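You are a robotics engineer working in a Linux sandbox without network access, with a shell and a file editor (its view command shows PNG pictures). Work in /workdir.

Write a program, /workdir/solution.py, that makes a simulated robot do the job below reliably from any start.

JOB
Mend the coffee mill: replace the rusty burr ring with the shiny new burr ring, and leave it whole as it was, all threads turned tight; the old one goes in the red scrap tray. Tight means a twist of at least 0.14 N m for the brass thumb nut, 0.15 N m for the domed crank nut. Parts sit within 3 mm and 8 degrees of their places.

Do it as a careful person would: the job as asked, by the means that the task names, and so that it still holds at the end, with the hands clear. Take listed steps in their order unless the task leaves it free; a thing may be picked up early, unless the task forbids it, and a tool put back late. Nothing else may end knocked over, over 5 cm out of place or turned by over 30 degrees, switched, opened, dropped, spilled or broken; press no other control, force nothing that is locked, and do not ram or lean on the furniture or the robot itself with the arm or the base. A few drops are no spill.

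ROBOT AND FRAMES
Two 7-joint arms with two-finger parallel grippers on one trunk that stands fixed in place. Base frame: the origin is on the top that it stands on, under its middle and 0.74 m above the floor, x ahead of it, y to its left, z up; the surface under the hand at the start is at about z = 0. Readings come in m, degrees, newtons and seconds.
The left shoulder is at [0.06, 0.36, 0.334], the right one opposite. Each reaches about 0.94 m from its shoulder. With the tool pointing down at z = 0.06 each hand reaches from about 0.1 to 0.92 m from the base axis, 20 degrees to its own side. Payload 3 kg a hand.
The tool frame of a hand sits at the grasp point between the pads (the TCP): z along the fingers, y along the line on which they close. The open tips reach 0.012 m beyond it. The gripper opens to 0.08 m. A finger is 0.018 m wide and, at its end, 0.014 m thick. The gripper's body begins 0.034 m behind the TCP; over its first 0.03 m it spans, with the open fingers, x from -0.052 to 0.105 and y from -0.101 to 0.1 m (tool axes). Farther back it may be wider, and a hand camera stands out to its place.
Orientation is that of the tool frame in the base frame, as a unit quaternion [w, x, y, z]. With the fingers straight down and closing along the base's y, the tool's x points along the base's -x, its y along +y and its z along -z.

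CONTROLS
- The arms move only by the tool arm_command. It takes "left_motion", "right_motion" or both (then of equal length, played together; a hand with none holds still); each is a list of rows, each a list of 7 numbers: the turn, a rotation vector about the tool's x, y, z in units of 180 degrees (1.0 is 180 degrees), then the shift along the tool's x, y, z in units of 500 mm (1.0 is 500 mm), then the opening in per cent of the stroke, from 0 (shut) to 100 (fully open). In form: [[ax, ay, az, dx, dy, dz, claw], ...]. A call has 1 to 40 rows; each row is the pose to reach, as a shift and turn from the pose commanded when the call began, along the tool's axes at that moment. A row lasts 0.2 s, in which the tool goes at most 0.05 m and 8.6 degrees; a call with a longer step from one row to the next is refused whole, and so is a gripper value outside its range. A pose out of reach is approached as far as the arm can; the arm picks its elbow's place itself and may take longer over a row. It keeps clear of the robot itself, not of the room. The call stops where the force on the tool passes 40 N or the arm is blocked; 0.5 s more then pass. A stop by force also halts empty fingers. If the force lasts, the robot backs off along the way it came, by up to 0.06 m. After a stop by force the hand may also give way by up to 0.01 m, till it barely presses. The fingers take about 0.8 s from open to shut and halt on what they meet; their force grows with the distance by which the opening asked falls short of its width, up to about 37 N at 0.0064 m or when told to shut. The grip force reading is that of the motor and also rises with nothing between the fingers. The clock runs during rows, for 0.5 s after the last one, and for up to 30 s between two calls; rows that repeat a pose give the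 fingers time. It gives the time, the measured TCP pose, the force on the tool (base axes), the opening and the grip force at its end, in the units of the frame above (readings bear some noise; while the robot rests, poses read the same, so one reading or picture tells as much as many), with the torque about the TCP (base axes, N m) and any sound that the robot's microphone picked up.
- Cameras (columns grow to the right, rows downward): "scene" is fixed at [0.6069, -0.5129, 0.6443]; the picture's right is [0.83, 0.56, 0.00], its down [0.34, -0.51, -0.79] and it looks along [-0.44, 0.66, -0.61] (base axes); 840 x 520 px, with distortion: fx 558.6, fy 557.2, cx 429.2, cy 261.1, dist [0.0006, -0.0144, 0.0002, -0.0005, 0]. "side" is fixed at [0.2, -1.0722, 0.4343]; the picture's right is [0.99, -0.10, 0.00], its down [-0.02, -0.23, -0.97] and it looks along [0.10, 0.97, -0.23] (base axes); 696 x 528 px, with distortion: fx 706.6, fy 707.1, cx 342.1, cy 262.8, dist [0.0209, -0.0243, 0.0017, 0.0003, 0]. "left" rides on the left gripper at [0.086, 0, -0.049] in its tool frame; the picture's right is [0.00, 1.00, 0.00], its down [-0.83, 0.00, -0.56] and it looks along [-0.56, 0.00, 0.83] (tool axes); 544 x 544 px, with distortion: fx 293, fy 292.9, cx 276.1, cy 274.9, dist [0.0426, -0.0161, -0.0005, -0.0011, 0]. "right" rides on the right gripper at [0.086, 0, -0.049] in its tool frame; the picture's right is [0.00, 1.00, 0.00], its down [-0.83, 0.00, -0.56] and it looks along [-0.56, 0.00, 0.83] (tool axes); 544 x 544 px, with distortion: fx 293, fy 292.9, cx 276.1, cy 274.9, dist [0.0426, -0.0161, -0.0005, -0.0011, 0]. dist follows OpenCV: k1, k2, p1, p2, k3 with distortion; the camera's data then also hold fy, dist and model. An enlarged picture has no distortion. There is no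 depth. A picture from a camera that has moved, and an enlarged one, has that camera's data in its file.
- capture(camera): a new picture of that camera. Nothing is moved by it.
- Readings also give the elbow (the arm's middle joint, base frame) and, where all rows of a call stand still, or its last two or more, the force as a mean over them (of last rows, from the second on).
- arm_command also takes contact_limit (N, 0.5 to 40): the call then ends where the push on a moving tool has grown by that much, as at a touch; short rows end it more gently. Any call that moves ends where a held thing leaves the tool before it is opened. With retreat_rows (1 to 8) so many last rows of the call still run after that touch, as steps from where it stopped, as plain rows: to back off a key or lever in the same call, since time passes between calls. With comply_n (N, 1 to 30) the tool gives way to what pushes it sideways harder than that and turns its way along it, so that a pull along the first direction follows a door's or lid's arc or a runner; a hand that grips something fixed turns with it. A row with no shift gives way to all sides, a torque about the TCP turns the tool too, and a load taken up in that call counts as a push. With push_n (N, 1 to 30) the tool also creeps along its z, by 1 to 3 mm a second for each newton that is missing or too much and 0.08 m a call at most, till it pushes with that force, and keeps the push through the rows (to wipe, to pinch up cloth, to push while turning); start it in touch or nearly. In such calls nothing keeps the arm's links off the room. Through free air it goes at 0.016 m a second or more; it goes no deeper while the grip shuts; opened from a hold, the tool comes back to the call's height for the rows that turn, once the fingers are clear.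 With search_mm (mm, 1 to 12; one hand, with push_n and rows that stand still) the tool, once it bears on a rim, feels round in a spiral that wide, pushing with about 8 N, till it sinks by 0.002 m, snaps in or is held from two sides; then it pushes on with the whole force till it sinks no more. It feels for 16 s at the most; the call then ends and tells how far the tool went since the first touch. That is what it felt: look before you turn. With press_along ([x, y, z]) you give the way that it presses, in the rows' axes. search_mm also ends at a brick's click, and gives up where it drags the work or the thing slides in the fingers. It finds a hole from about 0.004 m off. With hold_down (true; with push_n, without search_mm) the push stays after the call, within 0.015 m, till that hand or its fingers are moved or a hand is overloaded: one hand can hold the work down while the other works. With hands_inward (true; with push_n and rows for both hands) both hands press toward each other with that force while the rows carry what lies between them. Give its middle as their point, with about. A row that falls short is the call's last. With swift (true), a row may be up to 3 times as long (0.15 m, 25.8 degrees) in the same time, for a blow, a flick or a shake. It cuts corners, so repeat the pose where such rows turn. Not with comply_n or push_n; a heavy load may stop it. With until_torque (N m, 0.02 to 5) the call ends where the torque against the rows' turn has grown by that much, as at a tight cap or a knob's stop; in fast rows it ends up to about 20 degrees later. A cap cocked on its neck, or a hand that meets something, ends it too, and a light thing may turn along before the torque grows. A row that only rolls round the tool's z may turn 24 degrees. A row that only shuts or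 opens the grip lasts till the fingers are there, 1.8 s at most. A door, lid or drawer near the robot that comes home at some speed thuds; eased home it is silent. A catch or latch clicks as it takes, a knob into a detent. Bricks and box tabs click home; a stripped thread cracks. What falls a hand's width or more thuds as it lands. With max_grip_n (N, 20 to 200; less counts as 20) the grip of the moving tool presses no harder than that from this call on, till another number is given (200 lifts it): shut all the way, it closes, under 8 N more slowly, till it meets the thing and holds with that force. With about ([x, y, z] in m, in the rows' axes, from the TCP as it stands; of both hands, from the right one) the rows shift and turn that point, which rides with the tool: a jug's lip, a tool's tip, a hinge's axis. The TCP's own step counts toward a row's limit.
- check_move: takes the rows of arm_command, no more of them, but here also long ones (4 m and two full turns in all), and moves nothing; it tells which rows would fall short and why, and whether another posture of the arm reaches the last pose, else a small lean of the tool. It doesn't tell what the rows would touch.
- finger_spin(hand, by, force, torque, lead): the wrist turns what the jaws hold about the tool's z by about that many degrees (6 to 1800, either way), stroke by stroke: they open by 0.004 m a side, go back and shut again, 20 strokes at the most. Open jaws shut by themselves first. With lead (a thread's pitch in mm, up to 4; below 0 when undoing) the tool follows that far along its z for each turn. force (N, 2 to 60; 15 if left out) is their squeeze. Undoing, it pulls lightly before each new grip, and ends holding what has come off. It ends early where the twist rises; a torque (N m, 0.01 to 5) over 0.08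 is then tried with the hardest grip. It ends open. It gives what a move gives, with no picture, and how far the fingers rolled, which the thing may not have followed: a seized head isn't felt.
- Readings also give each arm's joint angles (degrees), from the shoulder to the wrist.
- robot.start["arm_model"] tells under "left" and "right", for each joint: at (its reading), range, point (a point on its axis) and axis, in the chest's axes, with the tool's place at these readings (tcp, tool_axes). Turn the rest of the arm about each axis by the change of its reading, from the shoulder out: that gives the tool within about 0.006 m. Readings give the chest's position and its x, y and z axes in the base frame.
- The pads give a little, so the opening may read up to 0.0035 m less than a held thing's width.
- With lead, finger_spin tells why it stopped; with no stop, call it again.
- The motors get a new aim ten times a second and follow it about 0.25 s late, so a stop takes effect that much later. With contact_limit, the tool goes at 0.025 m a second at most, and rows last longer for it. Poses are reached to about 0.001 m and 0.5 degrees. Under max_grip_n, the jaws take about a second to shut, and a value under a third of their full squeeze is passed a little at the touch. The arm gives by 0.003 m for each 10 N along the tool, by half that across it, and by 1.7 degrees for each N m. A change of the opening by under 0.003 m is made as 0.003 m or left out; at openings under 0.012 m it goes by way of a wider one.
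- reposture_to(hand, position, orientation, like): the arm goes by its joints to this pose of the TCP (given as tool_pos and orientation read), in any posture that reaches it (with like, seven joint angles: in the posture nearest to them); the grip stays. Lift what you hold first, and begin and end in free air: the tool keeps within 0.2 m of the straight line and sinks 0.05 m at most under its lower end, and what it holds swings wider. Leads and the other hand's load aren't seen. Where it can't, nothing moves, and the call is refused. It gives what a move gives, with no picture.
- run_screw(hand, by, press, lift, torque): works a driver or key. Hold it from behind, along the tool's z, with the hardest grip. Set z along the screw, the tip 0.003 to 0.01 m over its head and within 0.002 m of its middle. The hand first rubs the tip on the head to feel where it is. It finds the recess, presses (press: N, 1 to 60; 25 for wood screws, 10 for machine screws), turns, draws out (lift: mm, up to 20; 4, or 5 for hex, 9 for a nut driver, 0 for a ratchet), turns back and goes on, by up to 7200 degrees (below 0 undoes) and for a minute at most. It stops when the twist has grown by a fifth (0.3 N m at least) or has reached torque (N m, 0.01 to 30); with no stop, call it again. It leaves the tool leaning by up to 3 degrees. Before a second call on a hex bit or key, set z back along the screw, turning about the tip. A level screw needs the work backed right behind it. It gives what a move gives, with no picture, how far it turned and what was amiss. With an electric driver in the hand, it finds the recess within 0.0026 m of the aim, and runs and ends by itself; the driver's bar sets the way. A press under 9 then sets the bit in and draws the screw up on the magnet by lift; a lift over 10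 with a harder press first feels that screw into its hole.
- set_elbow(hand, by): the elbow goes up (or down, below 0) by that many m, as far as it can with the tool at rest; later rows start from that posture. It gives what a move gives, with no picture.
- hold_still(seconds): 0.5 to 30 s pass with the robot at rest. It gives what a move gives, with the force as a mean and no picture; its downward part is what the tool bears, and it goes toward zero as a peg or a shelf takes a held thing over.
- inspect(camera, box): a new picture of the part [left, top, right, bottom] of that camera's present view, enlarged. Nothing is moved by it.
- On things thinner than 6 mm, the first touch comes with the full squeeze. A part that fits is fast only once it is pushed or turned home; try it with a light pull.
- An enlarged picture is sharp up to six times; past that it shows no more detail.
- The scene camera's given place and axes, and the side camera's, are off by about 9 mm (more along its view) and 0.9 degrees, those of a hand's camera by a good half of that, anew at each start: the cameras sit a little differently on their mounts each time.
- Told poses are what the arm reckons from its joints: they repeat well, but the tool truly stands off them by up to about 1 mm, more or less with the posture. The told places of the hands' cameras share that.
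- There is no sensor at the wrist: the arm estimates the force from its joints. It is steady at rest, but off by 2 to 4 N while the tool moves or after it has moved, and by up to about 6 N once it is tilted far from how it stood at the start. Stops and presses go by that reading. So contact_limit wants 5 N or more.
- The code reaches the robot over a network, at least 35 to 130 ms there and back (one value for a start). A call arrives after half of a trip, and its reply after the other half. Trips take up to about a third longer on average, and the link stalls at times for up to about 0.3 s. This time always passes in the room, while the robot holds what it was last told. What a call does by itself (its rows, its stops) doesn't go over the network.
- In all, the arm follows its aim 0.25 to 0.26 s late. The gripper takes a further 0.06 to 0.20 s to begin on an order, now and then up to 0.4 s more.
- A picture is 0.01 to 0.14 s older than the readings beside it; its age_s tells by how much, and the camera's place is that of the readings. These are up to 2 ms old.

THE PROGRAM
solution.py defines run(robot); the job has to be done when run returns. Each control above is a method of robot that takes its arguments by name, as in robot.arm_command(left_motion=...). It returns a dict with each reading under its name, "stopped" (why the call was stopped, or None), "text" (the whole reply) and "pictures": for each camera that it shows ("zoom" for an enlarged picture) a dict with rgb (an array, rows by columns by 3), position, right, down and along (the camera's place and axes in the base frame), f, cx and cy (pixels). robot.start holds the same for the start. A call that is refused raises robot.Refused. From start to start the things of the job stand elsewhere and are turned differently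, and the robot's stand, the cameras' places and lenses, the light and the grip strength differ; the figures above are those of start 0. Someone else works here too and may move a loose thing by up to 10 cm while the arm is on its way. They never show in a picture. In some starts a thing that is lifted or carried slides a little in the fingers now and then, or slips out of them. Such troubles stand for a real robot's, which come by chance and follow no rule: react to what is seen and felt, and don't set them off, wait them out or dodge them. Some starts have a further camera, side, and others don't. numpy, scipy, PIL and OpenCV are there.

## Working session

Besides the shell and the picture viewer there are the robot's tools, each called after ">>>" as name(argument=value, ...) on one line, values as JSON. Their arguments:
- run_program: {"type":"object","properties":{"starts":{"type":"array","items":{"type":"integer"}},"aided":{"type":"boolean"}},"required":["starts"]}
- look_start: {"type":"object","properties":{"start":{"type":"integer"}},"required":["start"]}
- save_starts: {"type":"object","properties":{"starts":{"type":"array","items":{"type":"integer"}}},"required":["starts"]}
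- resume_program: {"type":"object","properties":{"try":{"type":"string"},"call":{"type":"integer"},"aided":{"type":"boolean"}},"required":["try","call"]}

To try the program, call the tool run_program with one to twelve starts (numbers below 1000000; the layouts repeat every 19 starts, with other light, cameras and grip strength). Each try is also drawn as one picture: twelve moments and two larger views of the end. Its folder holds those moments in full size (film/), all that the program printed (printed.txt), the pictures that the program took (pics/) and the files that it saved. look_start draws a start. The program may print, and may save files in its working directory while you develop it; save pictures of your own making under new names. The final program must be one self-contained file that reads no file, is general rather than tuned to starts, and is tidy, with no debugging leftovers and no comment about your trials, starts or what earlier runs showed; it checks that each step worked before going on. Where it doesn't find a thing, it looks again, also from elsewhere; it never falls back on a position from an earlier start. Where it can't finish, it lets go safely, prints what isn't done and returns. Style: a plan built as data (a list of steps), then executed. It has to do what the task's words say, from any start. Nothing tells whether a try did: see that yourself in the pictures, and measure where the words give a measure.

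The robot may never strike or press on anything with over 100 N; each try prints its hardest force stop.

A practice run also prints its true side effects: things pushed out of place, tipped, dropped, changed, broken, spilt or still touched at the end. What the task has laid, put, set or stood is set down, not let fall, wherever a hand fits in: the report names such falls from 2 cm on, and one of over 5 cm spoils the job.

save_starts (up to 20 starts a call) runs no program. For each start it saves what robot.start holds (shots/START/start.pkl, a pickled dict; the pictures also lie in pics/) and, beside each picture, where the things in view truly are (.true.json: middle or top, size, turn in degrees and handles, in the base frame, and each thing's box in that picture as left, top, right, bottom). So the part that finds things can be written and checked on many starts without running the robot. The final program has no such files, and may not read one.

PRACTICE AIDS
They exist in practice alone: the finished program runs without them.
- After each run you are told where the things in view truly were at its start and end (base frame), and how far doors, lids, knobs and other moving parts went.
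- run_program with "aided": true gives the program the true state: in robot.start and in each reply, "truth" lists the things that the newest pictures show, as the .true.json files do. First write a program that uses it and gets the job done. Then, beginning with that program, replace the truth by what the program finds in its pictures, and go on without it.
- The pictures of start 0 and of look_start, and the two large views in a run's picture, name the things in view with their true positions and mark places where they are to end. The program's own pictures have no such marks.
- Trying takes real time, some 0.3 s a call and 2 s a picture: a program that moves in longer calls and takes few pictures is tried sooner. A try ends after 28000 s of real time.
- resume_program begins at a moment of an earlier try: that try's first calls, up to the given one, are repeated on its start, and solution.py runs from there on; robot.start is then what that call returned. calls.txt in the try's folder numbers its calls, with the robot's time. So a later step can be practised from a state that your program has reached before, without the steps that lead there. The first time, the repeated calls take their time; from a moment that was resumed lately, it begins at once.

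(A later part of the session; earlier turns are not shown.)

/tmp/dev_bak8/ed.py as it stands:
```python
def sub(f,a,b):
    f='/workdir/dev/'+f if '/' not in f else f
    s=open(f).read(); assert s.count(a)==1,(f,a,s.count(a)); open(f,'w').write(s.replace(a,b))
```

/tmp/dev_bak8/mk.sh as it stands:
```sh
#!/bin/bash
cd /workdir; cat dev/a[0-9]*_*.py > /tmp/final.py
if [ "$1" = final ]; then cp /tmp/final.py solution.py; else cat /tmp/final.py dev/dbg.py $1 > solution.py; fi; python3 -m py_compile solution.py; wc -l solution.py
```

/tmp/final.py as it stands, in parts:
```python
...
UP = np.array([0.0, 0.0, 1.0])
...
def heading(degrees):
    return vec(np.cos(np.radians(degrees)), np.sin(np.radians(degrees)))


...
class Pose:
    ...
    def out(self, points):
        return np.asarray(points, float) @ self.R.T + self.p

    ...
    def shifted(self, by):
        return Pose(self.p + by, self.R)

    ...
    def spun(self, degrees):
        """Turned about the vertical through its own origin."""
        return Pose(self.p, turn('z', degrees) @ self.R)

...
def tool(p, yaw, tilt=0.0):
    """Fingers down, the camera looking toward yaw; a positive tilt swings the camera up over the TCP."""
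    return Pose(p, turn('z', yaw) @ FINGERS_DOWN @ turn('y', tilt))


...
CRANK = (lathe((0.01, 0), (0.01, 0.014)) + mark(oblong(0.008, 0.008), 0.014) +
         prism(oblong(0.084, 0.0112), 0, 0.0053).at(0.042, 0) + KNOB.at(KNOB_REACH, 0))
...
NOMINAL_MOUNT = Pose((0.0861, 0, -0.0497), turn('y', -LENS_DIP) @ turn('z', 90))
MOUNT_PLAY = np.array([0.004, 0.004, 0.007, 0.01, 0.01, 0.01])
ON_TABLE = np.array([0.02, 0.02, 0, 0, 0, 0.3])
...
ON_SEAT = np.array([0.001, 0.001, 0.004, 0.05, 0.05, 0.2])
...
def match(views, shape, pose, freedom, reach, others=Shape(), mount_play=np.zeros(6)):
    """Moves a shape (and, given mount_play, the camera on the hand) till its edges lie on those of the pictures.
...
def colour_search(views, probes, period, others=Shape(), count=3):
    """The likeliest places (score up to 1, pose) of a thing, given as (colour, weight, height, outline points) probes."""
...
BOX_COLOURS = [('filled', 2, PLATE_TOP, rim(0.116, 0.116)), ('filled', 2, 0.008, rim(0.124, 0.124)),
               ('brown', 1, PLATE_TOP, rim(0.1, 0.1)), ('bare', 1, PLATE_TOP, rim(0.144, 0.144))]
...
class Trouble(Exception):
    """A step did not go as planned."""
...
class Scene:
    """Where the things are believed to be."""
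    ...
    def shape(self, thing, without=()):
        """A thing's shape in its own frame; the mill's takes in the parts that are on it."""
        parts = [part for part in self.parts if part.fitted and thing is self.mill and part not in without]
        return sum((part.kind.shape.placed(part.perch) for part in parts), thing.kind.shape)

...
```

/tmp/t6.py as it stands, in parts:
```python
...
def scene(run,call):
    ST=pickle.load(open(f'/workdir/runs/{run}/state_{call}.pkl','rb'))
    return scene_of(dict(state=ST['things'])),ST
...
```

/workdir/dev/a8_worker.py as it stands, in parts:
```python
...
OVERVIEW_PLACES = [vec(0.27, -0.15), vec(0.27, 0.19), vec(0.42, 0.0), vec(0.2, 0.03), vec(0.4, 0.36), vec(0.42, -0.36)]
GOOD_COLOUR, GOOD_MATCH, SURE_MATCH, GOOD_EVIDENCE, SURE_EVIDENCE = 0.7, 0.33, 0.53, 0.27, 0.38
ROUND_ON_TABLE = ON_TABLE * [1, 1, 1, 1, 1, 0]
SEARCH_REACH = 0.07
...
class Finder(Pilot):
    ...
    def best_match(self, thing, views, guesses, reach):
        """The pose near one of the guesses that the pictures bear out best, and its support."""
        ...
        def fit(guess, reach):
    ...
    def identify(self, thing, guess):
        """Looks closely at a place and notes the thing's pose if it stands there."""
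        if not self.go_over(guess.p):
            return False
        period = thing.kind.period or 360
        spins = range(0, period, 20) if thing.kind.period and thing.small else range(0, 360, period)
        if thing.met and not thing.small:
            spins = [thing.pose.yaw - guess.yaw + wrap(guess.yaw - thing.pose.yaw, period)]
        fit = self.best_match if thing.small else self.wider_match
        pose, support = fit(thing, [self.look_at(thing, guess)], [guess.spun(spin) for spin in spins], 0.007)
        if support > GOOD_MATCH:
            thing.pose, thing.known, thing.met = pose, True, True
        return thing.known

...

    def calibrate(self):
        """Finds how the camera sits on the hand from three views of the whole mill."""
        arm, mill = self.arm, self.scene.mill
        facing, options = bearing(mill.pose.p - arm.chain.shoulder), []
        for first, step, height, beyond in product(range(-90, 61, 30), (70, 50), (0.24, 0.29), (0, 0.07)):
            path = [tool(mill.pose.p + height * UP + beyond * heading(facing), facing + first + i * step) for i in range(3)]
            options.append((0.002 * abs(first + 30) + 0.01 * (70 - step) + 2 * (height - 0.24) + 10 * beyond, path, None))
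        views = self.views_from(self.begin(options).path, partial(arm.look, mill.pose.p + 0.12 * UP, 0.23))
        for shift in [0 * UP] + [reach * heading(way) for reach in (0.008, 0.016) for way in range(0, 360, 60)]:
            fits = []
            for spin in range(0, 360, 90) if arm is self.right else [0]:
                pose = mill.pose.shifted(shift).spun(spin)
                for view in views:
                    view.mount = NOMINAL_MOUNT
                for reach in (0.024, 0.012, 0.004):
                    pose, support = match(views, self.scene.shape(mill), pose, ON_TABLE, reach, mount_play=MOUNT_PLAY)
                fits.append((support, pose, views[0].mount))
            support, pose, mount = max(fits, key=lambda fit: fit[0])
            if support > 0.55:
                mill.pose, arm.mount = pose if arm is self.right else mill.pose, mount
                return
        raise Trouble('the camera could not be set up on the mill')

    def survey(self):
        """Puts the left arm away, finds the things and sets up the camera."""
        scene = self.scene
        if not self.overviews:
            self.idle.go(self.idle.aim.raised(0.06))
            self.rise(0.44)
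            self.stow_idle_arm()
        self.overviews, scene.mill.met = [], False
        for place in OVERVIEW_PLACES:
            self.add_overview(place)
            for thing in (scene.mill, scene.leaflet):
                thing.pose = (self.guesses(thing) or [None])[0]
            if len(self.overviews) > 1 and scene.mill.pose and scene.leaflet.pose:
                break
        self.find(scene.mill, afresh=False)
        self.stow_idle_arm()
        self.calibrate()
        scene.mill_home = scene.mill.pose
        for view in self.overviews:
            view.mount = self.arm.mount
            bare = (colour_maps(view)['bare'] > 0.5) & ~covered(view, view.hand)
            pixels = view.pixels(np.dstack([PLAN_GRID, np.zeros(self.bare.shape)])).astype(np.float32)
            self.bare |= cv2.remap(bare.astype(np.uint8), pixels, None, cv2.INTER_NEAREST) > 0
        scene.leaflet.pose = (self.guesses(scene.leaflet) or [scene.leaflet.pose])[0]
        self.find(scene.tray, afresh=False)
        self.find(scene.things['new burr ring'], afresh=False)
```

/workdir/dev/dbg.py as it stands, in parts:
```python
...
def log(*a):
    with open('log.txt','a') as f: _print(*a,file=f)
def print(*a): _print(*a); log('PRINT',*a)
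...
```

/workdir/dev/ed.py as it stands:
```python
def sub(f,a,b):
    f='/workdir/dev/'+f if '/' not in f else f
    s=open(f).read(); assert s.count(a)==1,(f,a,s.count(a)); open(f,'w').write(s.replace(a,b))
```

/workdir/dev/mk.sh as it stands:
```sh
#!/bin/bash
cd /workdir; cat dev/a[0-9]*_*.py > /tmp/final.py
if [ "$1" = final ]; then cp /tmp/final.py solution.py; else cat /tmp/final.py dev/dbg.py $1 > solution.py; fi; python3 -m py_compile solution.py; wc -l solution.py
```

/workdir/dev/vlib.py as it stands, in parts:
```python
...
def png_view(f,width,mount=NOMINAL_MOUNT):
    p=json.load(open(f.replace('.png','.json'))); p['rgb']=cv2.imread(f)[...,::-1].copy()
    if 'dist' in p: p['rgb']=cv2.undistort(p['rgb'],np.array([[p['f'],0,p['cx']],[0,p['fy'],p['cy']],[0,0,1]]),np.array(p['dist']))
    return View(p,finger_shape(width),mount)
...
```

View /tmp/m.png

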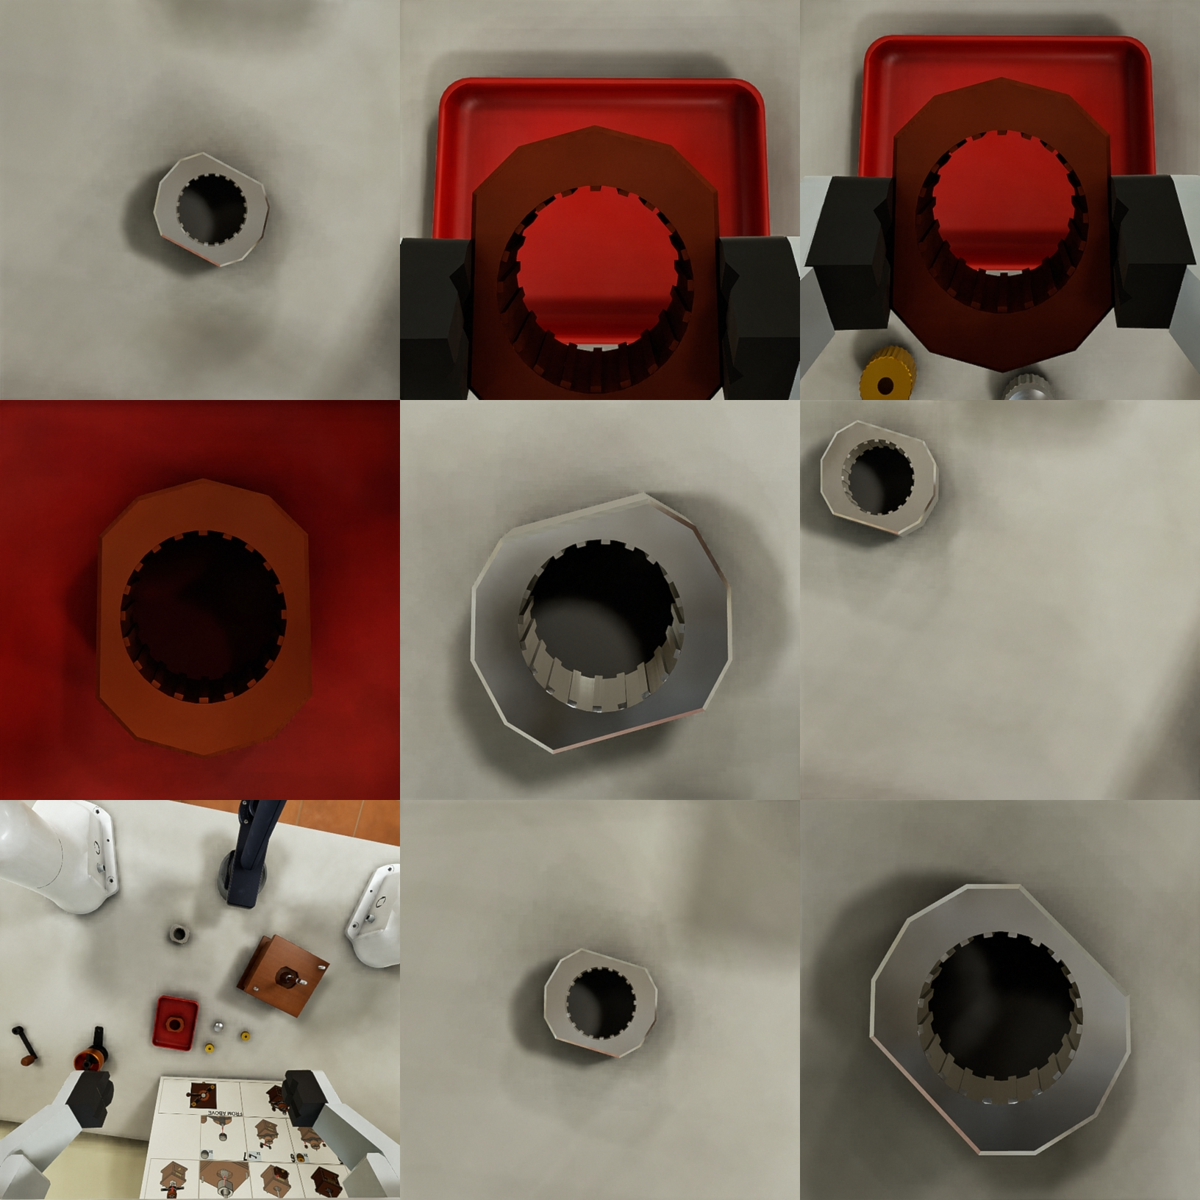

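```bash
cd /workdir; cat > solution.py <<'EOF'
def run(robot):
    s=robot.start
    print(s['right_tool_pos'],s['right_orientation'],s['right_gripper_width'],s['right_ft_force'],s.get('stopped'))
    r=robot.capture(camera='right')
    for t in r['truth']:
        if 'new' in t['name']: print(t.get('centre'),t.get('yaw'),t.get('tilt'))
EOF
```

```text
(no output)
```

>>> resume_program(try="073_start241", call=247, aided=true)

```text
start 241: the program ran to its end; ended at 526 s after 1 calls; force stops 0; side effects: none; picture: runs/074_start241/film.png
truly, at the start (base frame, m): coffee mill box middle [0.19, 0.123, 0.087], turned -107.0 degrees; grounds drawer middle [0.174, 0.128, 0.031], turned -107.0 degrees; shiny new burr ring middle [0.175, -0.058, 0.011], turned 72.0 degrees; copper hopper middle [0.19, 0.123, 0.118], turned -62.0 degrees; mill crank middle [0.178, 0.084, 0.166], turned -107.0 degrees; brass thumb nut middle [0.221, 0.063, 0.103], turned -107.0 degrees; brass thumb nut middle [0.158, 0.183, 0.103], turned -107.0 degrees; domed crank nut middle [0.19, 0.123, 0.171], turned -107.0 degrees; rusty burr ring middle [0.19, 0.123, 0.093], turned -107.0 degrees; scrap top [0.35, -0.092, 0.004], turned 180.0 degrees; leaflet middle [0.574, 0.11, 0.133], turned -83.0 degrees; red scrap tray middle [0.35, -0.092, 0.011], turned 180.0 degrees
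truly, at the end (base frame, m): coffee mill box middle [0.189, 0.124, 0.087], turned -107.0 degrees; grounds drawer middle [0.174, 0.128, 0.031], turned -107.0 degrees; shiny new burr ring middle [0.175, -0.058, 0.011], turned 72.0 degrees; copper hopper middle [0.473, -0.284, 0.028], turned 0.0 degrees; mill crank middle [0.473, -0.465, 0.019], turned 30.0 degrees; brass thumb nut middle [0.353, 0.088, 0.008], turned 175.0 degrees; brass thumb nut middle [0.401, 0.003, 0.008], turned -179.0 degrees; domed crank nut middle [0.341, 0.016, 0.01], turned -139.0 degrees; rusty burr ring middle [0.349, -0.092, 0.015], turned -90.0 degrees; scrap top [0.35, -0.092, 0.004], turned 180.0 degrees; red scrap tray middle [0.35, -0.092, 0.011], turned 180.0 degrees; leaflet middle [0.574, 0.11, 0.133], turned -83.0 degrees
[0.1747, -0.0577, 0.077] [-0.344, 0.261, 0.896, 0.1] 0.0619 [0.9, -2.1, 1.9] None
[0.175, -0.058, 0.011] 72.0 0
```

>>> resume_program(try="073_start241", call=248, aided=true)

```text
start 241: the program ran to its end; ended at 528 s after 1 calls; force stops 0; side effects: cm burr is still touched; picture: runs/075_start241/film.png
truly, at the start (base frame, m): coffee mill box middle [0.19, 0.123, 0.087], turned -107.0 degrees; grounds drawer middle [0.174, 0.128, 0.031], turned -107.0 degrees; shiny new burr ring middle [0.175, -0.058, 0.011], turned 72.0 degrees; copper hopper middle [0.19, 0.123, 0.118], turned -62.0 degrees; mill crank middle [0.178, 0.084, 0.166], turned -107.0 degrees; brass thumb nut middle [0.221, 0.063, 0.103], turned -107.0 degrees; brass thumb nut middle [0.158, 0.183, 0.103], turned -107.0 degrees; domed crank nut middle [0.19, 0.123, 0.171], turned -107.0 degrees; rusty burr ring middle [0.19, 0.123, 0.093], turned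 -107.0 degrees; scrap top [0.35, -0.092, 0.004], turned 180.0 degrees; leaflet middle [0.574, 0.11, 0.133], turned -83.0 degrees; red scrap tray middle [0.35, -0.092, 0.011], turned 180.0 degrees
truly, at the end (base frame, m): coffee mill box middle [0.189, 0.124, 0.087], turned -107.0 degrees; grounds drawer middle [0.174, 0.128, 0.031], turned -107.0 degrees; shiny new burr ring middle [0.137, -0.113, 0.011], turned 83.0 degrees; copper hopper middle [0.473, -0.284, 0.028], turned 0.0 degrees; mill crank middle [0.473, -0.465, 0.019], turned 30.0 degrees; brass thumb nut middle [0.353, 0.088, 0.008], turned 175.0 degrees; brass thumb nut middle [0.401, 0.003, 0.008], turned -179.0 degrees; domed crank nut middle [0.341, 0.016, 0.01], turned -139.0 degrees; rusty burr ring middle [0.349, -0.092, 0.015], turned -90.0 degrees; scrap top [0.35, -0.092, 0.004], turned 180.0 degrees; red scrap tray middle [0.35, -0.092, 0.011], turned 180.0 degrees; leaflet middle [0.574, 0.11, 0.133], turned -83.0 degrees
[0.1752, -0.0579, 0.037] [-0.345, 0.261, 0.896, 0.098] 0.0619 [1.2, -2.3, 2.7] stopped in row 10 (right hand): the force on the tool changed by as much as was asked; the commanded pose now lies on the row's line, as far along as the tool got
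[0.137, -0.113, 0.011] 83.0 0
```

```bash
cd /workdir; python3 - <<'EOF'
exec(open('/workdir/dev/ed.py').read())
f='/workdir/dev/a8_worker.py'
sub(f,"GOOD_COLOUR, GOOD_MATCH, SURE_MATCH, GOOD_EVIDENCE, SURE_EVIDENCE = 0.7, 0.33, 0.53, 0.27, 0.38\n",
"GOOD_COLOUR, GOOD_EVIDENCE, SURE_EVIDENCE = 0.7, 0.27, 0.38\n# A rough match is all that can be had till the camera is set up\nROUGH_MATCH, GOOD_MATCH, SURE_MATCH = 0.2, 0.33, 0.53\n")
sub(f,"""        if support > GOOD_MATCH:
            thing.pose, thing.known, thing.met = pose, True, True""","""        if support > (ROUGH_MATCH if self.arm.mount is NOMINAL_MOUNT else GOOD_MATCH):
            thing.pose, thing.known, thing.met = pose, True, True""")
EOF
bash dev/mk.sh final
python3 - <<'EOF'
import glob,re,collections,numpy as np,os
S=collections.defaultdict(list)
for f in sorted(glob.glob('/workdir/runs/0[4-7]*_start*/log.txt')):
    r=f.split('/')[-2]; L=open(f).read().split('\n'); cal=False
    for i,l in enumerate(L):
        m=re.match(r'  =calibrate .*, ([\d.]+)\)$',l)
        if m: S['calibrate'].append((float(m[1]),r)); cal=True
        m=re.match(r'  =best_match (.*?) \(.*?\) \(\[(.*?)\], ([\d.]+)\)',l)
        if m and not L[i+1].startswith('  =best_match'): S[m[1].replace('first ','').replace('second ','')+('' if cal or 'STEP survey' not in L[0] else ' raw')].append((float(m[3]),r))
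        m=re.match(r'  =confirm (.*?) \[.*, ([\d.]+)\)$',l)
        if m: S['confirm '+m[1].replace('first ','').replace('second ','')].append((float(m[2]),r))
for k,v in S.items():
    a=np.array([x for x,_ in v]); print(k,len(a),np.percentile(a,[2,10,50]).round(2),[ (x,r[:3]+r[9:]) for x,r in sorted(v) if x>0.25][:5])
EOF
```

```text
2040 solution.py
crank 114 [0.45 0.53 0.62] [(0.44, '04660'), (0.46, '06080'), (0.47, '06079'), (0.49, '04768'), (0.49, '07230')]
coffee mill 1117 [0.39 0.58 0.69] [(0.28, '04653'), (0.3, '04653'), (0.3, '04653'), (0.33, '04653'), (0.34, '04653')]
domed nut 139 [0.39 0.54 0.71] [(0.48, '072206'), (0.51, '072206'), (0.52, '05068'), (0.53, '05068'), (0.53, '05068')]
coffee mill raw 49 [0.37 0.39 0.55] [(0.35, '04211'), (0.37, '0424'), (0.38, '0426'), (0.38, '04350'), (0.39, '04550')]
calibrate 62 [0.39 0.42 0.47] [(0.39, '06083'), (0.39, '072206'), (0.4, '04347'), (0.41, '0466'), (0.41, '06390')]
scrap tray 161 [0.8  0.82 0.84] [(0.69, '072206'), (0.8, '0426'), (0.8, '0466'), (0.8, '04768'), (0.8, '063101')]
new burr ring 166 [0.02 0.48 0.64] [(0.35, '04560'), (0.37, '04560'), (0.39, '05768'), (0.41, '04347'), (0.41, '04360')]
thumb nut 283 [0.01 0.33 0.7 ] [(0.26, '04349'), (0.28, '04349'), (0.28, '04349'), (0.29, '05068'), (0.3, '04349')]
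hopper 112 [0.38 0.48 0.58] [(0.38, '05668'), (0.4, '05668'), (0.42, '072206'), (0.43, '06078'), (0.44, '06083')]
rusty burr ring 86 [0.52 0.56 0.67] [(0.5, '04650'), (0.51, '06390'), (0.53, '04362'), (0.54, '04350'), (0.54, '06082')]
confirm new burr ring 34 [0.87 0.88 0.91] [(0.86, '072206'), (0.87, '06083'), (0.87, '06387'), (0.88, '06079'), (0.89, '04567')]
confirm hopper 33 [0.6  0.63 0.7 ] [(0.59, '06079'), (0.61, '072206'), (0.62, '063101'), (0.63, '06083'), (0.65, '06078')]
confirm thumb nut 67 [0.72 0.76 0.81] [(0.72, '04650'), (0.72, '0466'), (0.73, '04769'), (0.74, '072206'), (0.76, '04653')]
confirm crank 135 [0.6  0.64 0.73] [(0.56, '05873'), (0.59, '06083'), (0.59, '06385'), (0.61, '06279'), (0.61, '06279')]
confirm domed nut 62 [0.64 0.7  0.79] [(0.64, '06083'), (0.64, '06083'), (0.65, '06279'), (0.66, '072206'), (0.67, '072206')]
```

```bash
cd /workdir; cat > /tmp/cal.py <<'EOF'
import os
os.environ['OMP_NUM_THREADS']='1'
exec(open('/workdir/dev/vlib.py').read())
import sys
sc=Scene(); shape=sc.shape(sc.mill)
runs=sorted(glob.glob('/workdir/runs/06[489]_start*')+glob.glob('/workdir/runs/073_start*'))[int(sys.argv[1])::2]
for r in runs:
    fs=sorted(glob.glob(r+'/pics/*_zoom.png'))
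    vs=[png_view(f,0.08) for f in fs[:26]]
    k=[i for i,v in enumerate(vs) if v.tool.p[2]<0.35][0]
    g=colour_search(vs[:2],BOX_COLOURS,90)[0][1]
    p0=max((match([vs[k-1]],shape,g.spun(s),ON_TABLE,0.007) for s in (0,90,180,270)),key=lambda f:f[1])[0]
    views=vs[k:k+3]; out=[]
    for spin in range(0,360,90):
        pose=p0.spun(spin)
        for v in views: v.mount=NOMINAL_MOUNT
        for reach in (0.024,0.012,0.004): pose,s=match(views,shape,pose,ON_TABLE,reach,mount_play=MOUNT_PLAY)
        out.append(round(s,2))
    print(os.path.basename(r),k,out,flush=True)
EOF
(python3 /tmp/cal.py 0 > /tmp/m1.txt 2>&1 & python3 /tmp/cal.py 1 > /tmp/m2.txt 2>&1; wait); cat /tmp/m1.txt /tmp/m2.txt | sort | cut -c1-190
```

```text
064_start200 3 [0.7, 0.44, 0.6, 0.48]
064_start201 3 [0.72, 0.47, 0.59, 0.48]
064_start202 3 [0.65, 0.42, 0.56, 0.45]
064_start203 3 [0.64, 0.21, 0.55, 0.43]
064_start204 3 [0.49, 0.36, 0.57, 0.39]
064_start205 3 [0.7, 0.47, 0.6, 0.51]
068_start213 3 [0.67, 0.45, 0.58, 0.44]
068_start214 3 [0.61, 0.46, 0.58, 0.44]
068_start215 3 [0.62, 0.41, 0.52, 0.39]
068_start219 3 [0.68, 0.46, 0.58, 0.48]
068_start221 3 [0.33, 0.23, 0.29, 0.19]
068_start224 3 [0.67, 0.44, 0.58, 0.46]
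069_start206 3 [0.6, 0.38, 0.5, 0.4]
069_start207 3 [0.69, 0.46, 0.59, 0.45]
069_start208 3 [0.69, 0.43, 0.59, 0.47]
069_start209 3 [0.64, 0.42, 0.53, 0.43]
069_start212 3 [0.61, 0.41, 0.51, 0.4]
069_start220 3 [0.69, 0.45, 0.57, 0.45]
069_start223 3 [0.7, 0.46, 0.6, 0.46]
073_start238 3 [0.67, 0.44, 0.58, 0.47]
073_start239 3 [0.66, 0.43, 0.55, 0.45]
073_start240 3 [0.73, 0.46, 0.61, 0.49]
073_start241 3 [0.68, 0.44, 0.59, 0.46]
073_start242 3 [0.68, 0.5, 0.6, 0.48]
073_start243 3 [0.69, 0.45, 0.56, 0.46]
073_start244 20 [0.68, 0.32, 0.57, 0.47]
```

```bash
cd /workdir; python3 - <<'EOF'
exec(open('/workdir/dev/ed.py').read())
f='/workdir/dev/a8_worker.py'
s=open(f).read()
a=s.index("        for shift in [0 * UP] + [reach * heading(way) for reach in (0.008, 0.016)")
b=s.index("    def survey(self):")
s=s[:a]+'''        shape, spins, fits = self.scene.shape(mill), range(0, 360, 90) if arm is self.right else [0], []
        for shift in [0 * UP] + [reach * heading(way) for reach in (0.008, 0.016) for way in range(0, 360, 60)]:
            for spin in spins:
                pose = mill.pose.shifted(shift).spun(spin)
                for view in views:
                    view.mount = NOMINAL_MOUNT
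                for reach in (0.024, 0.012, 0.004):
                    pose, support = match(views, shape, pose, ON_TABLE, reach, mount_play=MOUNT_PLAY)
                fits.append((support, pose, views[0].mount))
            support, pose, mount = max(fits, key=lambda fit: fit[0])
            if support > SURE_MOUNT:
                break
        if support < GOOD_MOUNT:
            raise Trouble('the camera could not be set up on the mill')
        arm.mount = mount
        if arm is self.right:
            for view in views + self.overviews:
                view.mount = mount
            mill.pose, _ = self.best_match(mill, views + self.overviews, [pose.spun(spin) for spin in spins], 0.003)

'''+s[b:]
open(f,'w').write(s)
sub(f,"ROUGH_MATCH, GOOD_MATCH, SURE_MATCH = 0.2, 0.33, 0.53\n","ROUGH_MATCH, GOOD_MATCH, SURE_MATCH, GOOD_MOUNT, SURE_MOUNT = 0.2, 0.33, 0.53, 0.45, 0.55\n")
sub(f,"""        for view in self.overviews:
            view.mount = self.arm.mount
            bare =""","""        for view in self.overviews:
            bare =""")
EOF
cat > /tmp/cal.py <<'EOF'
import os
os.environ['OMP_NUM_THREADS']='1'
exec(open('/workdir/dev/vlib.py').read())
import sys
sc=Scene(); shape=sc.shape(sc.mill)
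runs=sorted(glob.glob('/workdir/runs/06[489]_start*')+glob.glob('/workdir/runs/073_start*')+glob.glob('/workdir/runs/072_start43'))[int(sys.argv[1])::2]
for r in runs:
    fs=sorted(glob.glob(r+'/pics/*_zoom.png'))
    vs=[png_view(f,0.08) for f in fs[:26]]
    k=[i for i,v in enumerate(vs) if v.tool.p[2]<0.35][0]
    g=colour_search(vs[:2],BOX_COLOURS,90)[0][1]
    p0=max((match([vs[k-1]],shape,g.spun(s),ON_TABLE,0.007) for s in (0,90,180,270)),key=lambda f:f[1])[0]
    views=vs[k:k+3]; fits=[]; n=0
    for shift in [0 * UP] + [reach * heading(way) for reach in (0.008, 0.016) for way in range(0, 360, 60)]:
        n+=1
        for spin in range(0,360,90):
            pose=p0.shifted(shift).spun(spin)
            for v in views: v.mount=NOMINAL_MOUNT
            for reach in (0.024,0.012,0.004): pose,s=match(views,shape,pose,ON_TABLE,reach,mount_play=MOUNT_PLAY)
            fits.append((s,pose,views[0].mount))
        s,pose,mount=max(fits,key=lambda f:f[0])
        if s>0.55: break
    for v in vs: v.mount=mount
    A=[round(match(views,shape,pose.spun(x),ON_TABLE,0.003)[1],2) for x in (0,180)]
    B=[match(views+vs[:2],shape,pose.spun(x),ON_TABLE,0.003) for x in (0,180)]
    C=[round(match(vs[k-1:k],shape,pose.spun(x),ON_TABLE,0.003)[1],2) for x in (0,180)]
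    print(os.path.basename(r),n,round(s,2),A,[round(b[1],2) for b in B],C,((B[0][0].p-pose.p)*1000).round(2),flush=True)
EOF
(python3 /tmp/cal.py 0 > /tmp/m1.txt 2>&1 & python3 /tmp/cal.py 1 > /tmp/m2.txt 2>&1; wait); cat /tmp/m1.txt /tmp/m2.txt | sort | cut -c1-190
```

```text
064_start200 1 0.7 [0.7, 0.59] [0.68, 0.59] [0.81, 0.66] [-0.02 -0.02  0.  ]
064_start201 1 0.72 [0.72, 0.59] [0.73, 0.6] [0.79, 0.65] [-0.  0.  0.]
064_start202 1 0.65 [0.65, 0.55] [0.67, 0.57] [0.81, 0.67] [-0.01 -0.    0.  ]
064_start203 1 0.64 [0.64, 0.54] [0.64, 0.54] [0.79, 0.64] [-0.01  0.02  0.  ]
064_start204 1 0.57 [0.58, 0.49] [0.57, 0.49] [0.7, 0.57] [-0.03 -0.01  0.  ]
064_start205 1 0.7 [0.7, 0.59] [0.71, 0.6] [0.82, 0.67] [ 0.   -0.02  0.  ]
068_start213 1 0.67 [0.67, 0.55] [0.66, 0.56] [0.77, 0.65] [-0.02 -0.    0.  ]
068_start214 1 0.61 [0.61, 0.58] [0.63, 0.59] [0.68, 0.63] [-0.02  0.    0.  ]
068_start215 1 0.62 [0.62, 0.49] [0.62, 0.51] [0.76, 0.62] [-0.01 -0.05  0.  ]
068_start219 1 0.68 [0.67, 0.57] [0.68, 0.59] [0.8, 0.66] [-0.02 -0.02  0.  ]
068_start221 2 0.67 [0.67, 0.57] [0.68, 0.58] [0.82, 0.67] [0.   0.01 0.  ]
068_start224 1 0.67 [0.67, 0.56] [0.68, 0.57] [0.82, 0.66] [-0.04 -0.02  0.  ]
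069_start206 1 0.6 [0.59, 0.5] [0.58, 0.48] [0.73, 0.57] [-0.01 -0.02  0.  ]
069_start207 1 0.69 [0.69, 0.55] [0.7, 0.57] [0.82, 0.7] [-0.02  0.    0.  ]
069_start208 1 0.69 [0.69, 0.57] [0.7, 0.58] [0.79, 0.65] [-0. -0.  0.]
069_start209 1 0.64 [0.64, 0.53] [0.65, 0.54] [0.75, 0.62] [-0.01 -0.    0.  ]
069_start212 1 0.61 [0.62, 0.5] [0.61, 0.51] [0.73, 0.62] [ 0.   -0.02  0.  ]
069_start220 1 0.69 [0.69, 0.57] [0.69, 0.58] [0.81, 0.65] [-0.02  0.    0.  ]
069_start223 1 0.7 [0.7, 0.57] [0.69, 0.58] [0.8, 0.67] [-0.03  0.01  0.  ]
072_start43 1 0.62 [0.62, 0.59] [0.64, 0.59] [0.7, 0.64] [-0.02  0.01  0.  ]
073_start238 1 0.67 [0.68, 0.57] [0.67, 0.58] [0.83, 0.65] [ 0.01 -0.01  0.  ]
073_start239 1 0.66 [0.66, 0.55] [0.63, 0.54] [0.76, 0.59] [-0.01  0.01  0.  ]
073_start240 1 0.73 [0.73, 0.6] [0.73, 0.62] [0.82, 0.69] [-0.02  0.    0.  ]
073_start241 1 0.68 [0.68, 0.57] [0.68, 0.58] [0.79, 0.65] [-0.01 -0.    0.  ]
073_start242 1 0.68 [0.68, 0.57] [0.67, 0.57] [0.77, 0.66] [-0.01  0.01  0.  ]
073_start243 1 0.69 [0.69, 0.56] [0.7, 0.58] [0.79, 0.65] [-0.   -0.02  0.  ]
073_start244 1 0.68 [0.68, 0.56] [0.69, 0.58] [0.79, 0.66] [-0.02  0.01  0.  ]
```

```bash
cd /workdir; python3 - <<'EOF'
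s=open('/tmp/cal.py').read()
a=s.index("    A=[round(match(views"); 
s=s[:a]+"""    cr=sc.things['crank']; out=[]
    for vv in (views,views+vs[:2]):
        out.append([round(max(match(vv,CRANK,(pose.spun(x)@cr.seat).spun(p),ON_SEAT,0.003)[1] for p in (-6,0,6)),2) for x in (0,180)])
    print(os.path.basename(r),n,round(s,2),out,flush=True)
"""
open('/tmp/cal2.py','w').write(s)
EOF
(python3 /tmp/cal2.py 0 > /tmp/m1.txt 2>&1 & python3 /tmp/cal2.py 1 > /tmp/m2.txt 2>&1; wait); cat /tmp/m1.txt /tmp/m2.txt | sort | cut -c1-190
```

```text
064_start200 1 0.7 [[0.67, 0.2], [0.65, 0.2]]
064_start201 1 0.72 [[0.7, 0.17], [0.69, 0.17]]
064_start202 1 0.65 [[0.64, 0.2], [0.64, 0.2]]
064_start203 1 0.64 [[0.62, 0.19], [0.61, 0.19]]
064_start204 1 0.57 [[0.53, 0.16], [0.55, 0.17]]
064_start205 1 0.7 [[0.66, 0.17], [0.66, 0.17]]
068_start213 1 0.67 [[0.66, 0.17], [0.66, 0.19]]
068_start214 1 0.61 [[0.69, 0.21], [0.7, 0.22]]
068_start215 1 0.62 [[0.63, 0.17], [0.61, 0.18]]
068_start219 1 0.68 [[0.64, 0.21], [0.65, 0.21]]
068_start221 2 0.67 [[0.6, 0.17], [0.62, 0.17]]
068_start224 1 0.67 [[0.7, 0.17], [0.69, 0.17]]
069_start206 1 0.6 [[0.56, 0.17], [0.55, 0.18]]
069_start207 1 0.69 [[0.66, 0.16], [0.69, 0.17]]
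069_start208 1 0.69 [[0.62, 0.16], [0.64, 0.17]]
069_start209 1 0.64 [[0.63, 0.19], [0.62, 0.19]]
069_start212 1 0.61 [[0.55, 0.17], [0.54, 0.16]]
069_start220 1 0.69 [[0.65, 0.15], [0.65, 0.15]]
069_start223 1 0.7 [[0.71, 0.19], [0.68, 0.2]]
072_start43 1 0.62 [[0.69, 0.2], [0.68, 0.2]]
073_start238 1 0.67 [[0.68, 0.22], [0.66, 0.22]]
073_start239 1 0.66 [[0.63, 0.18], [0.6, 0.17]]
073_start240 1 0.73 [[0.66, 0.21], [0.67, 0.2]]
073_start241 1 0.68 [[0.62, 0.17], [0.62, 0.2]]
073_start242 1 0.68 [[0.56, 0.17], [0.57, 0.17]]
073_start243 1 0.69 [[0.58, 0.15], [0.6, 0.16]]
073_start244 1 0.68 [[0.61, 0.18], [0.62, 0.19]]
```

```bash
cd /workdir; python3 - <<'EOF'
exec(open('/workdir/dev/ed.py').read())
f='/workdir/dev/a8_worker.py'
sub(f,"""        arm.mount = mount
        if arm is self.right:
            for view in views + self.overviews:
                view.mount = mount
            mill.pose, _ = self.best_match(mill, views + self.overviews, [pose.spun(spin) for spin in spins], 0.003)
""","""        arm.mount = mount
        if arm is self.right:
            for view in views + self.overviews:
                view.mount = mount
            mill.pose = max(pose, pose.spun(180), key=partial(self.crank_support, views))
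""")
sub(f,"""        shape, spins, fits = self.scene.shape(mill), range(0, 360, 90) if arm is self.right else [0], []
""","""        shape, fits = self.scene.shape(mill), []
""")
sub(f,"            for spin in spins:\n                pose = mill.pose.shifted(shift)","            for spin in range(0, 360, 90) if arm is self.right else [0]:\n                pose = mill.pose.shifted(shift)")
sub(f,'''    def calibrate(self):
''','''    def crank_support(self, views, pose):
        """How well the pictures show the crank where a mill with this pose has it."""
        seat = pose @ self.scene.things['crank'].seat
        return max(match(views, CRANK, seat.spun(play), ON_SEAT, 0.003)[1] for play in (-6, 0, 6))

    def calibrate(self):
''')
EOF
bash dev/mk.sh final; awk 'length>130' solution.py; sed -n '/def crank_support/,/^# ---.*handling/p' solution.py; python3 dev/mock.py 14 | cut -c1-300; cp solution.py /tmp/solution_v076.py
```

```text
2049 solution.py
    def crank_support(self, views, pose):
        """How well the pictures show the crank where a mill with this pose has it."""
        seat = pose @ self.scene.things['crank'].seat
        return max(match(views, CRANK, seat.spun(play), ON_SEAT, 0.003)[1] for play in (-6, 0, 6))

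    def calibrate(self):
        """Finds how the camera sits on the hand from three views of the whole mill."""
        arm, mill = self.arm, self.scene.mill
        facing, options = bearing(mill.pose.p - arm.chain.shoulder), []
        for first, step, height, beyond in product(range(-90, 61, 30), (70, 50), (0.24, 0.29), (0, 0.07)):
            path = [tool(mill.pose.p + height * UP + beyond * heading(facing), facing + first + i * step) for i in range(3)]
            options.append((0.002 * abs(first + 30) + 0.01 * (70 - step) + 2 * (height - 0.24) + 10 * beyond, path, None))
        views = self.views_from(self.begin(options).path, partial(arm.look, mill.pose.p + 0.12 * UP, 0.23))
        shape, fits = self.scene.shape(mill), []
        for shift in [0 * UP] + [reach * heading(way) for reach in (0.008, 0.016) for way in range(0, 360, 60)]:
            for spin in range(0, 360, 90) if arm is self.right else [0]:
                pose = mill.pose.shifted(shift).spun(spin)
                for view in views:
                    view.mount = NOMINAL_MOUNT
                for reach in (0.024, 0.012, 0.004):
                    pose, support = match(views, shape, pose, ON_TABLE, reach, mount_play=MOUNT_PLAY)
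                fits.append((support, pose, views[0].mount))
            support, pose, mount = max(fits, key=lambda fit: fit[0])
            if support > SURE_MOUNT:
                break
        if support < GOOD_MOUNT:
            raise Trouble('the camera could not be set up on the mill')
        arm.mount = mount
        if arm is self.right:
            for view in views + self.overviews:
                view.mount = mount
            mill.pose = max(pose, pose.spun(180), key=partial(self.crank_support, views))

    def survey(self):
        """Puts the left arm away, finds the things and sets up the camera."""
        scene = self.scene
        if not self.overviews:
            self.idle.go(self.idle.aim.raised(0.06))
            self.rise(0.44)
            self.stow_idle_arm()
        self.overviews, scene.mill.met = [], False
        for place in OVERVIEW_PLACES:
            self.add_overview(place)
            for thing in (scene.mill, scene.leaflet):
                thing.pose = (self.guesses(thing) or [None])[0]
            if len(self.overviews) > 1 and scene.mill.pose and scene.leaflet.pose:
                break
        self.find(scene.mill, afresh=False)
        self.stow_idle_arm()
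        self.calibrate()
        scene.mill_home = scene.mill.pose
        for view in self.overviews:
            bare = (colour_maps(view)['bare'] > 0.5) & ~covered(view, view.hand)
            pixels = view.pixels(np.dstack([PLAN_GRID, np.zeros(self.bare.shape)])).astype(np.float32)
            self.bare |= cv2.remap(bare.astype(np.uint8), pixels, None, cv2.INTER_NEAREST) > 0
        scene.leaflet.pose = (self.guesses(scene.leaflet) or [scene.leaflet.pose])[0]
        self.find(scene.tray, afresh=False)
        self.find(scene.things['new burr ring'], afresh=False)


# ---------------------------------------------------------------- handling the parts
14 sim 1030s cpu 34s pics 118 swings 41 left 3 [(0.74, 'r fit new burr ring'), (1.47, 'r put rusty burr ring'), (1.49, 'r stand None')] (0.022, 0.022, 'fit new burr ring') 
     MOVES [('take first thumb nut', [0.028, 0.028], 0, 1.3, 1.96), ('stand None', [-0.028, -0.028], 0, 1.96, 1.3)] [167, 95, 95, -95, -95, -167, -167] 
     HIGH [] 
     PARK [[0.36, -0.01], [0.49, -0.26], [0.42, -0.04], [0.35, 0.22], [0.38, -0.16]]
```

```bash
cd /workdir; python3 - <<'EOF'
exec(open('/workdir/dev/ed.py').read())
f='/workdir/dev/a8_worker.py'
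sub(f,"""        arm.mount = mount
        if arm is self.right:
            for view in views + self.overviews:
                view.mount = mount
            mill.pose""","""        for holder in [arm, *views]:
            holder.mount = mount
        if arm is self.right:
            mill.pose""")
sub(f,"""        for view in self.overviews:
            bare =""","""        for view in self.overviews:
            view.mount = self.arm.mount
            bare =""")
EOF
bash dev/mk.sh final; cp solution.py /tmp/solution_v076.py; rm -rf /tmp/dev_bak9; cp -r dev /tmp/dev_bak9
```

```text
2049 solution.py
```

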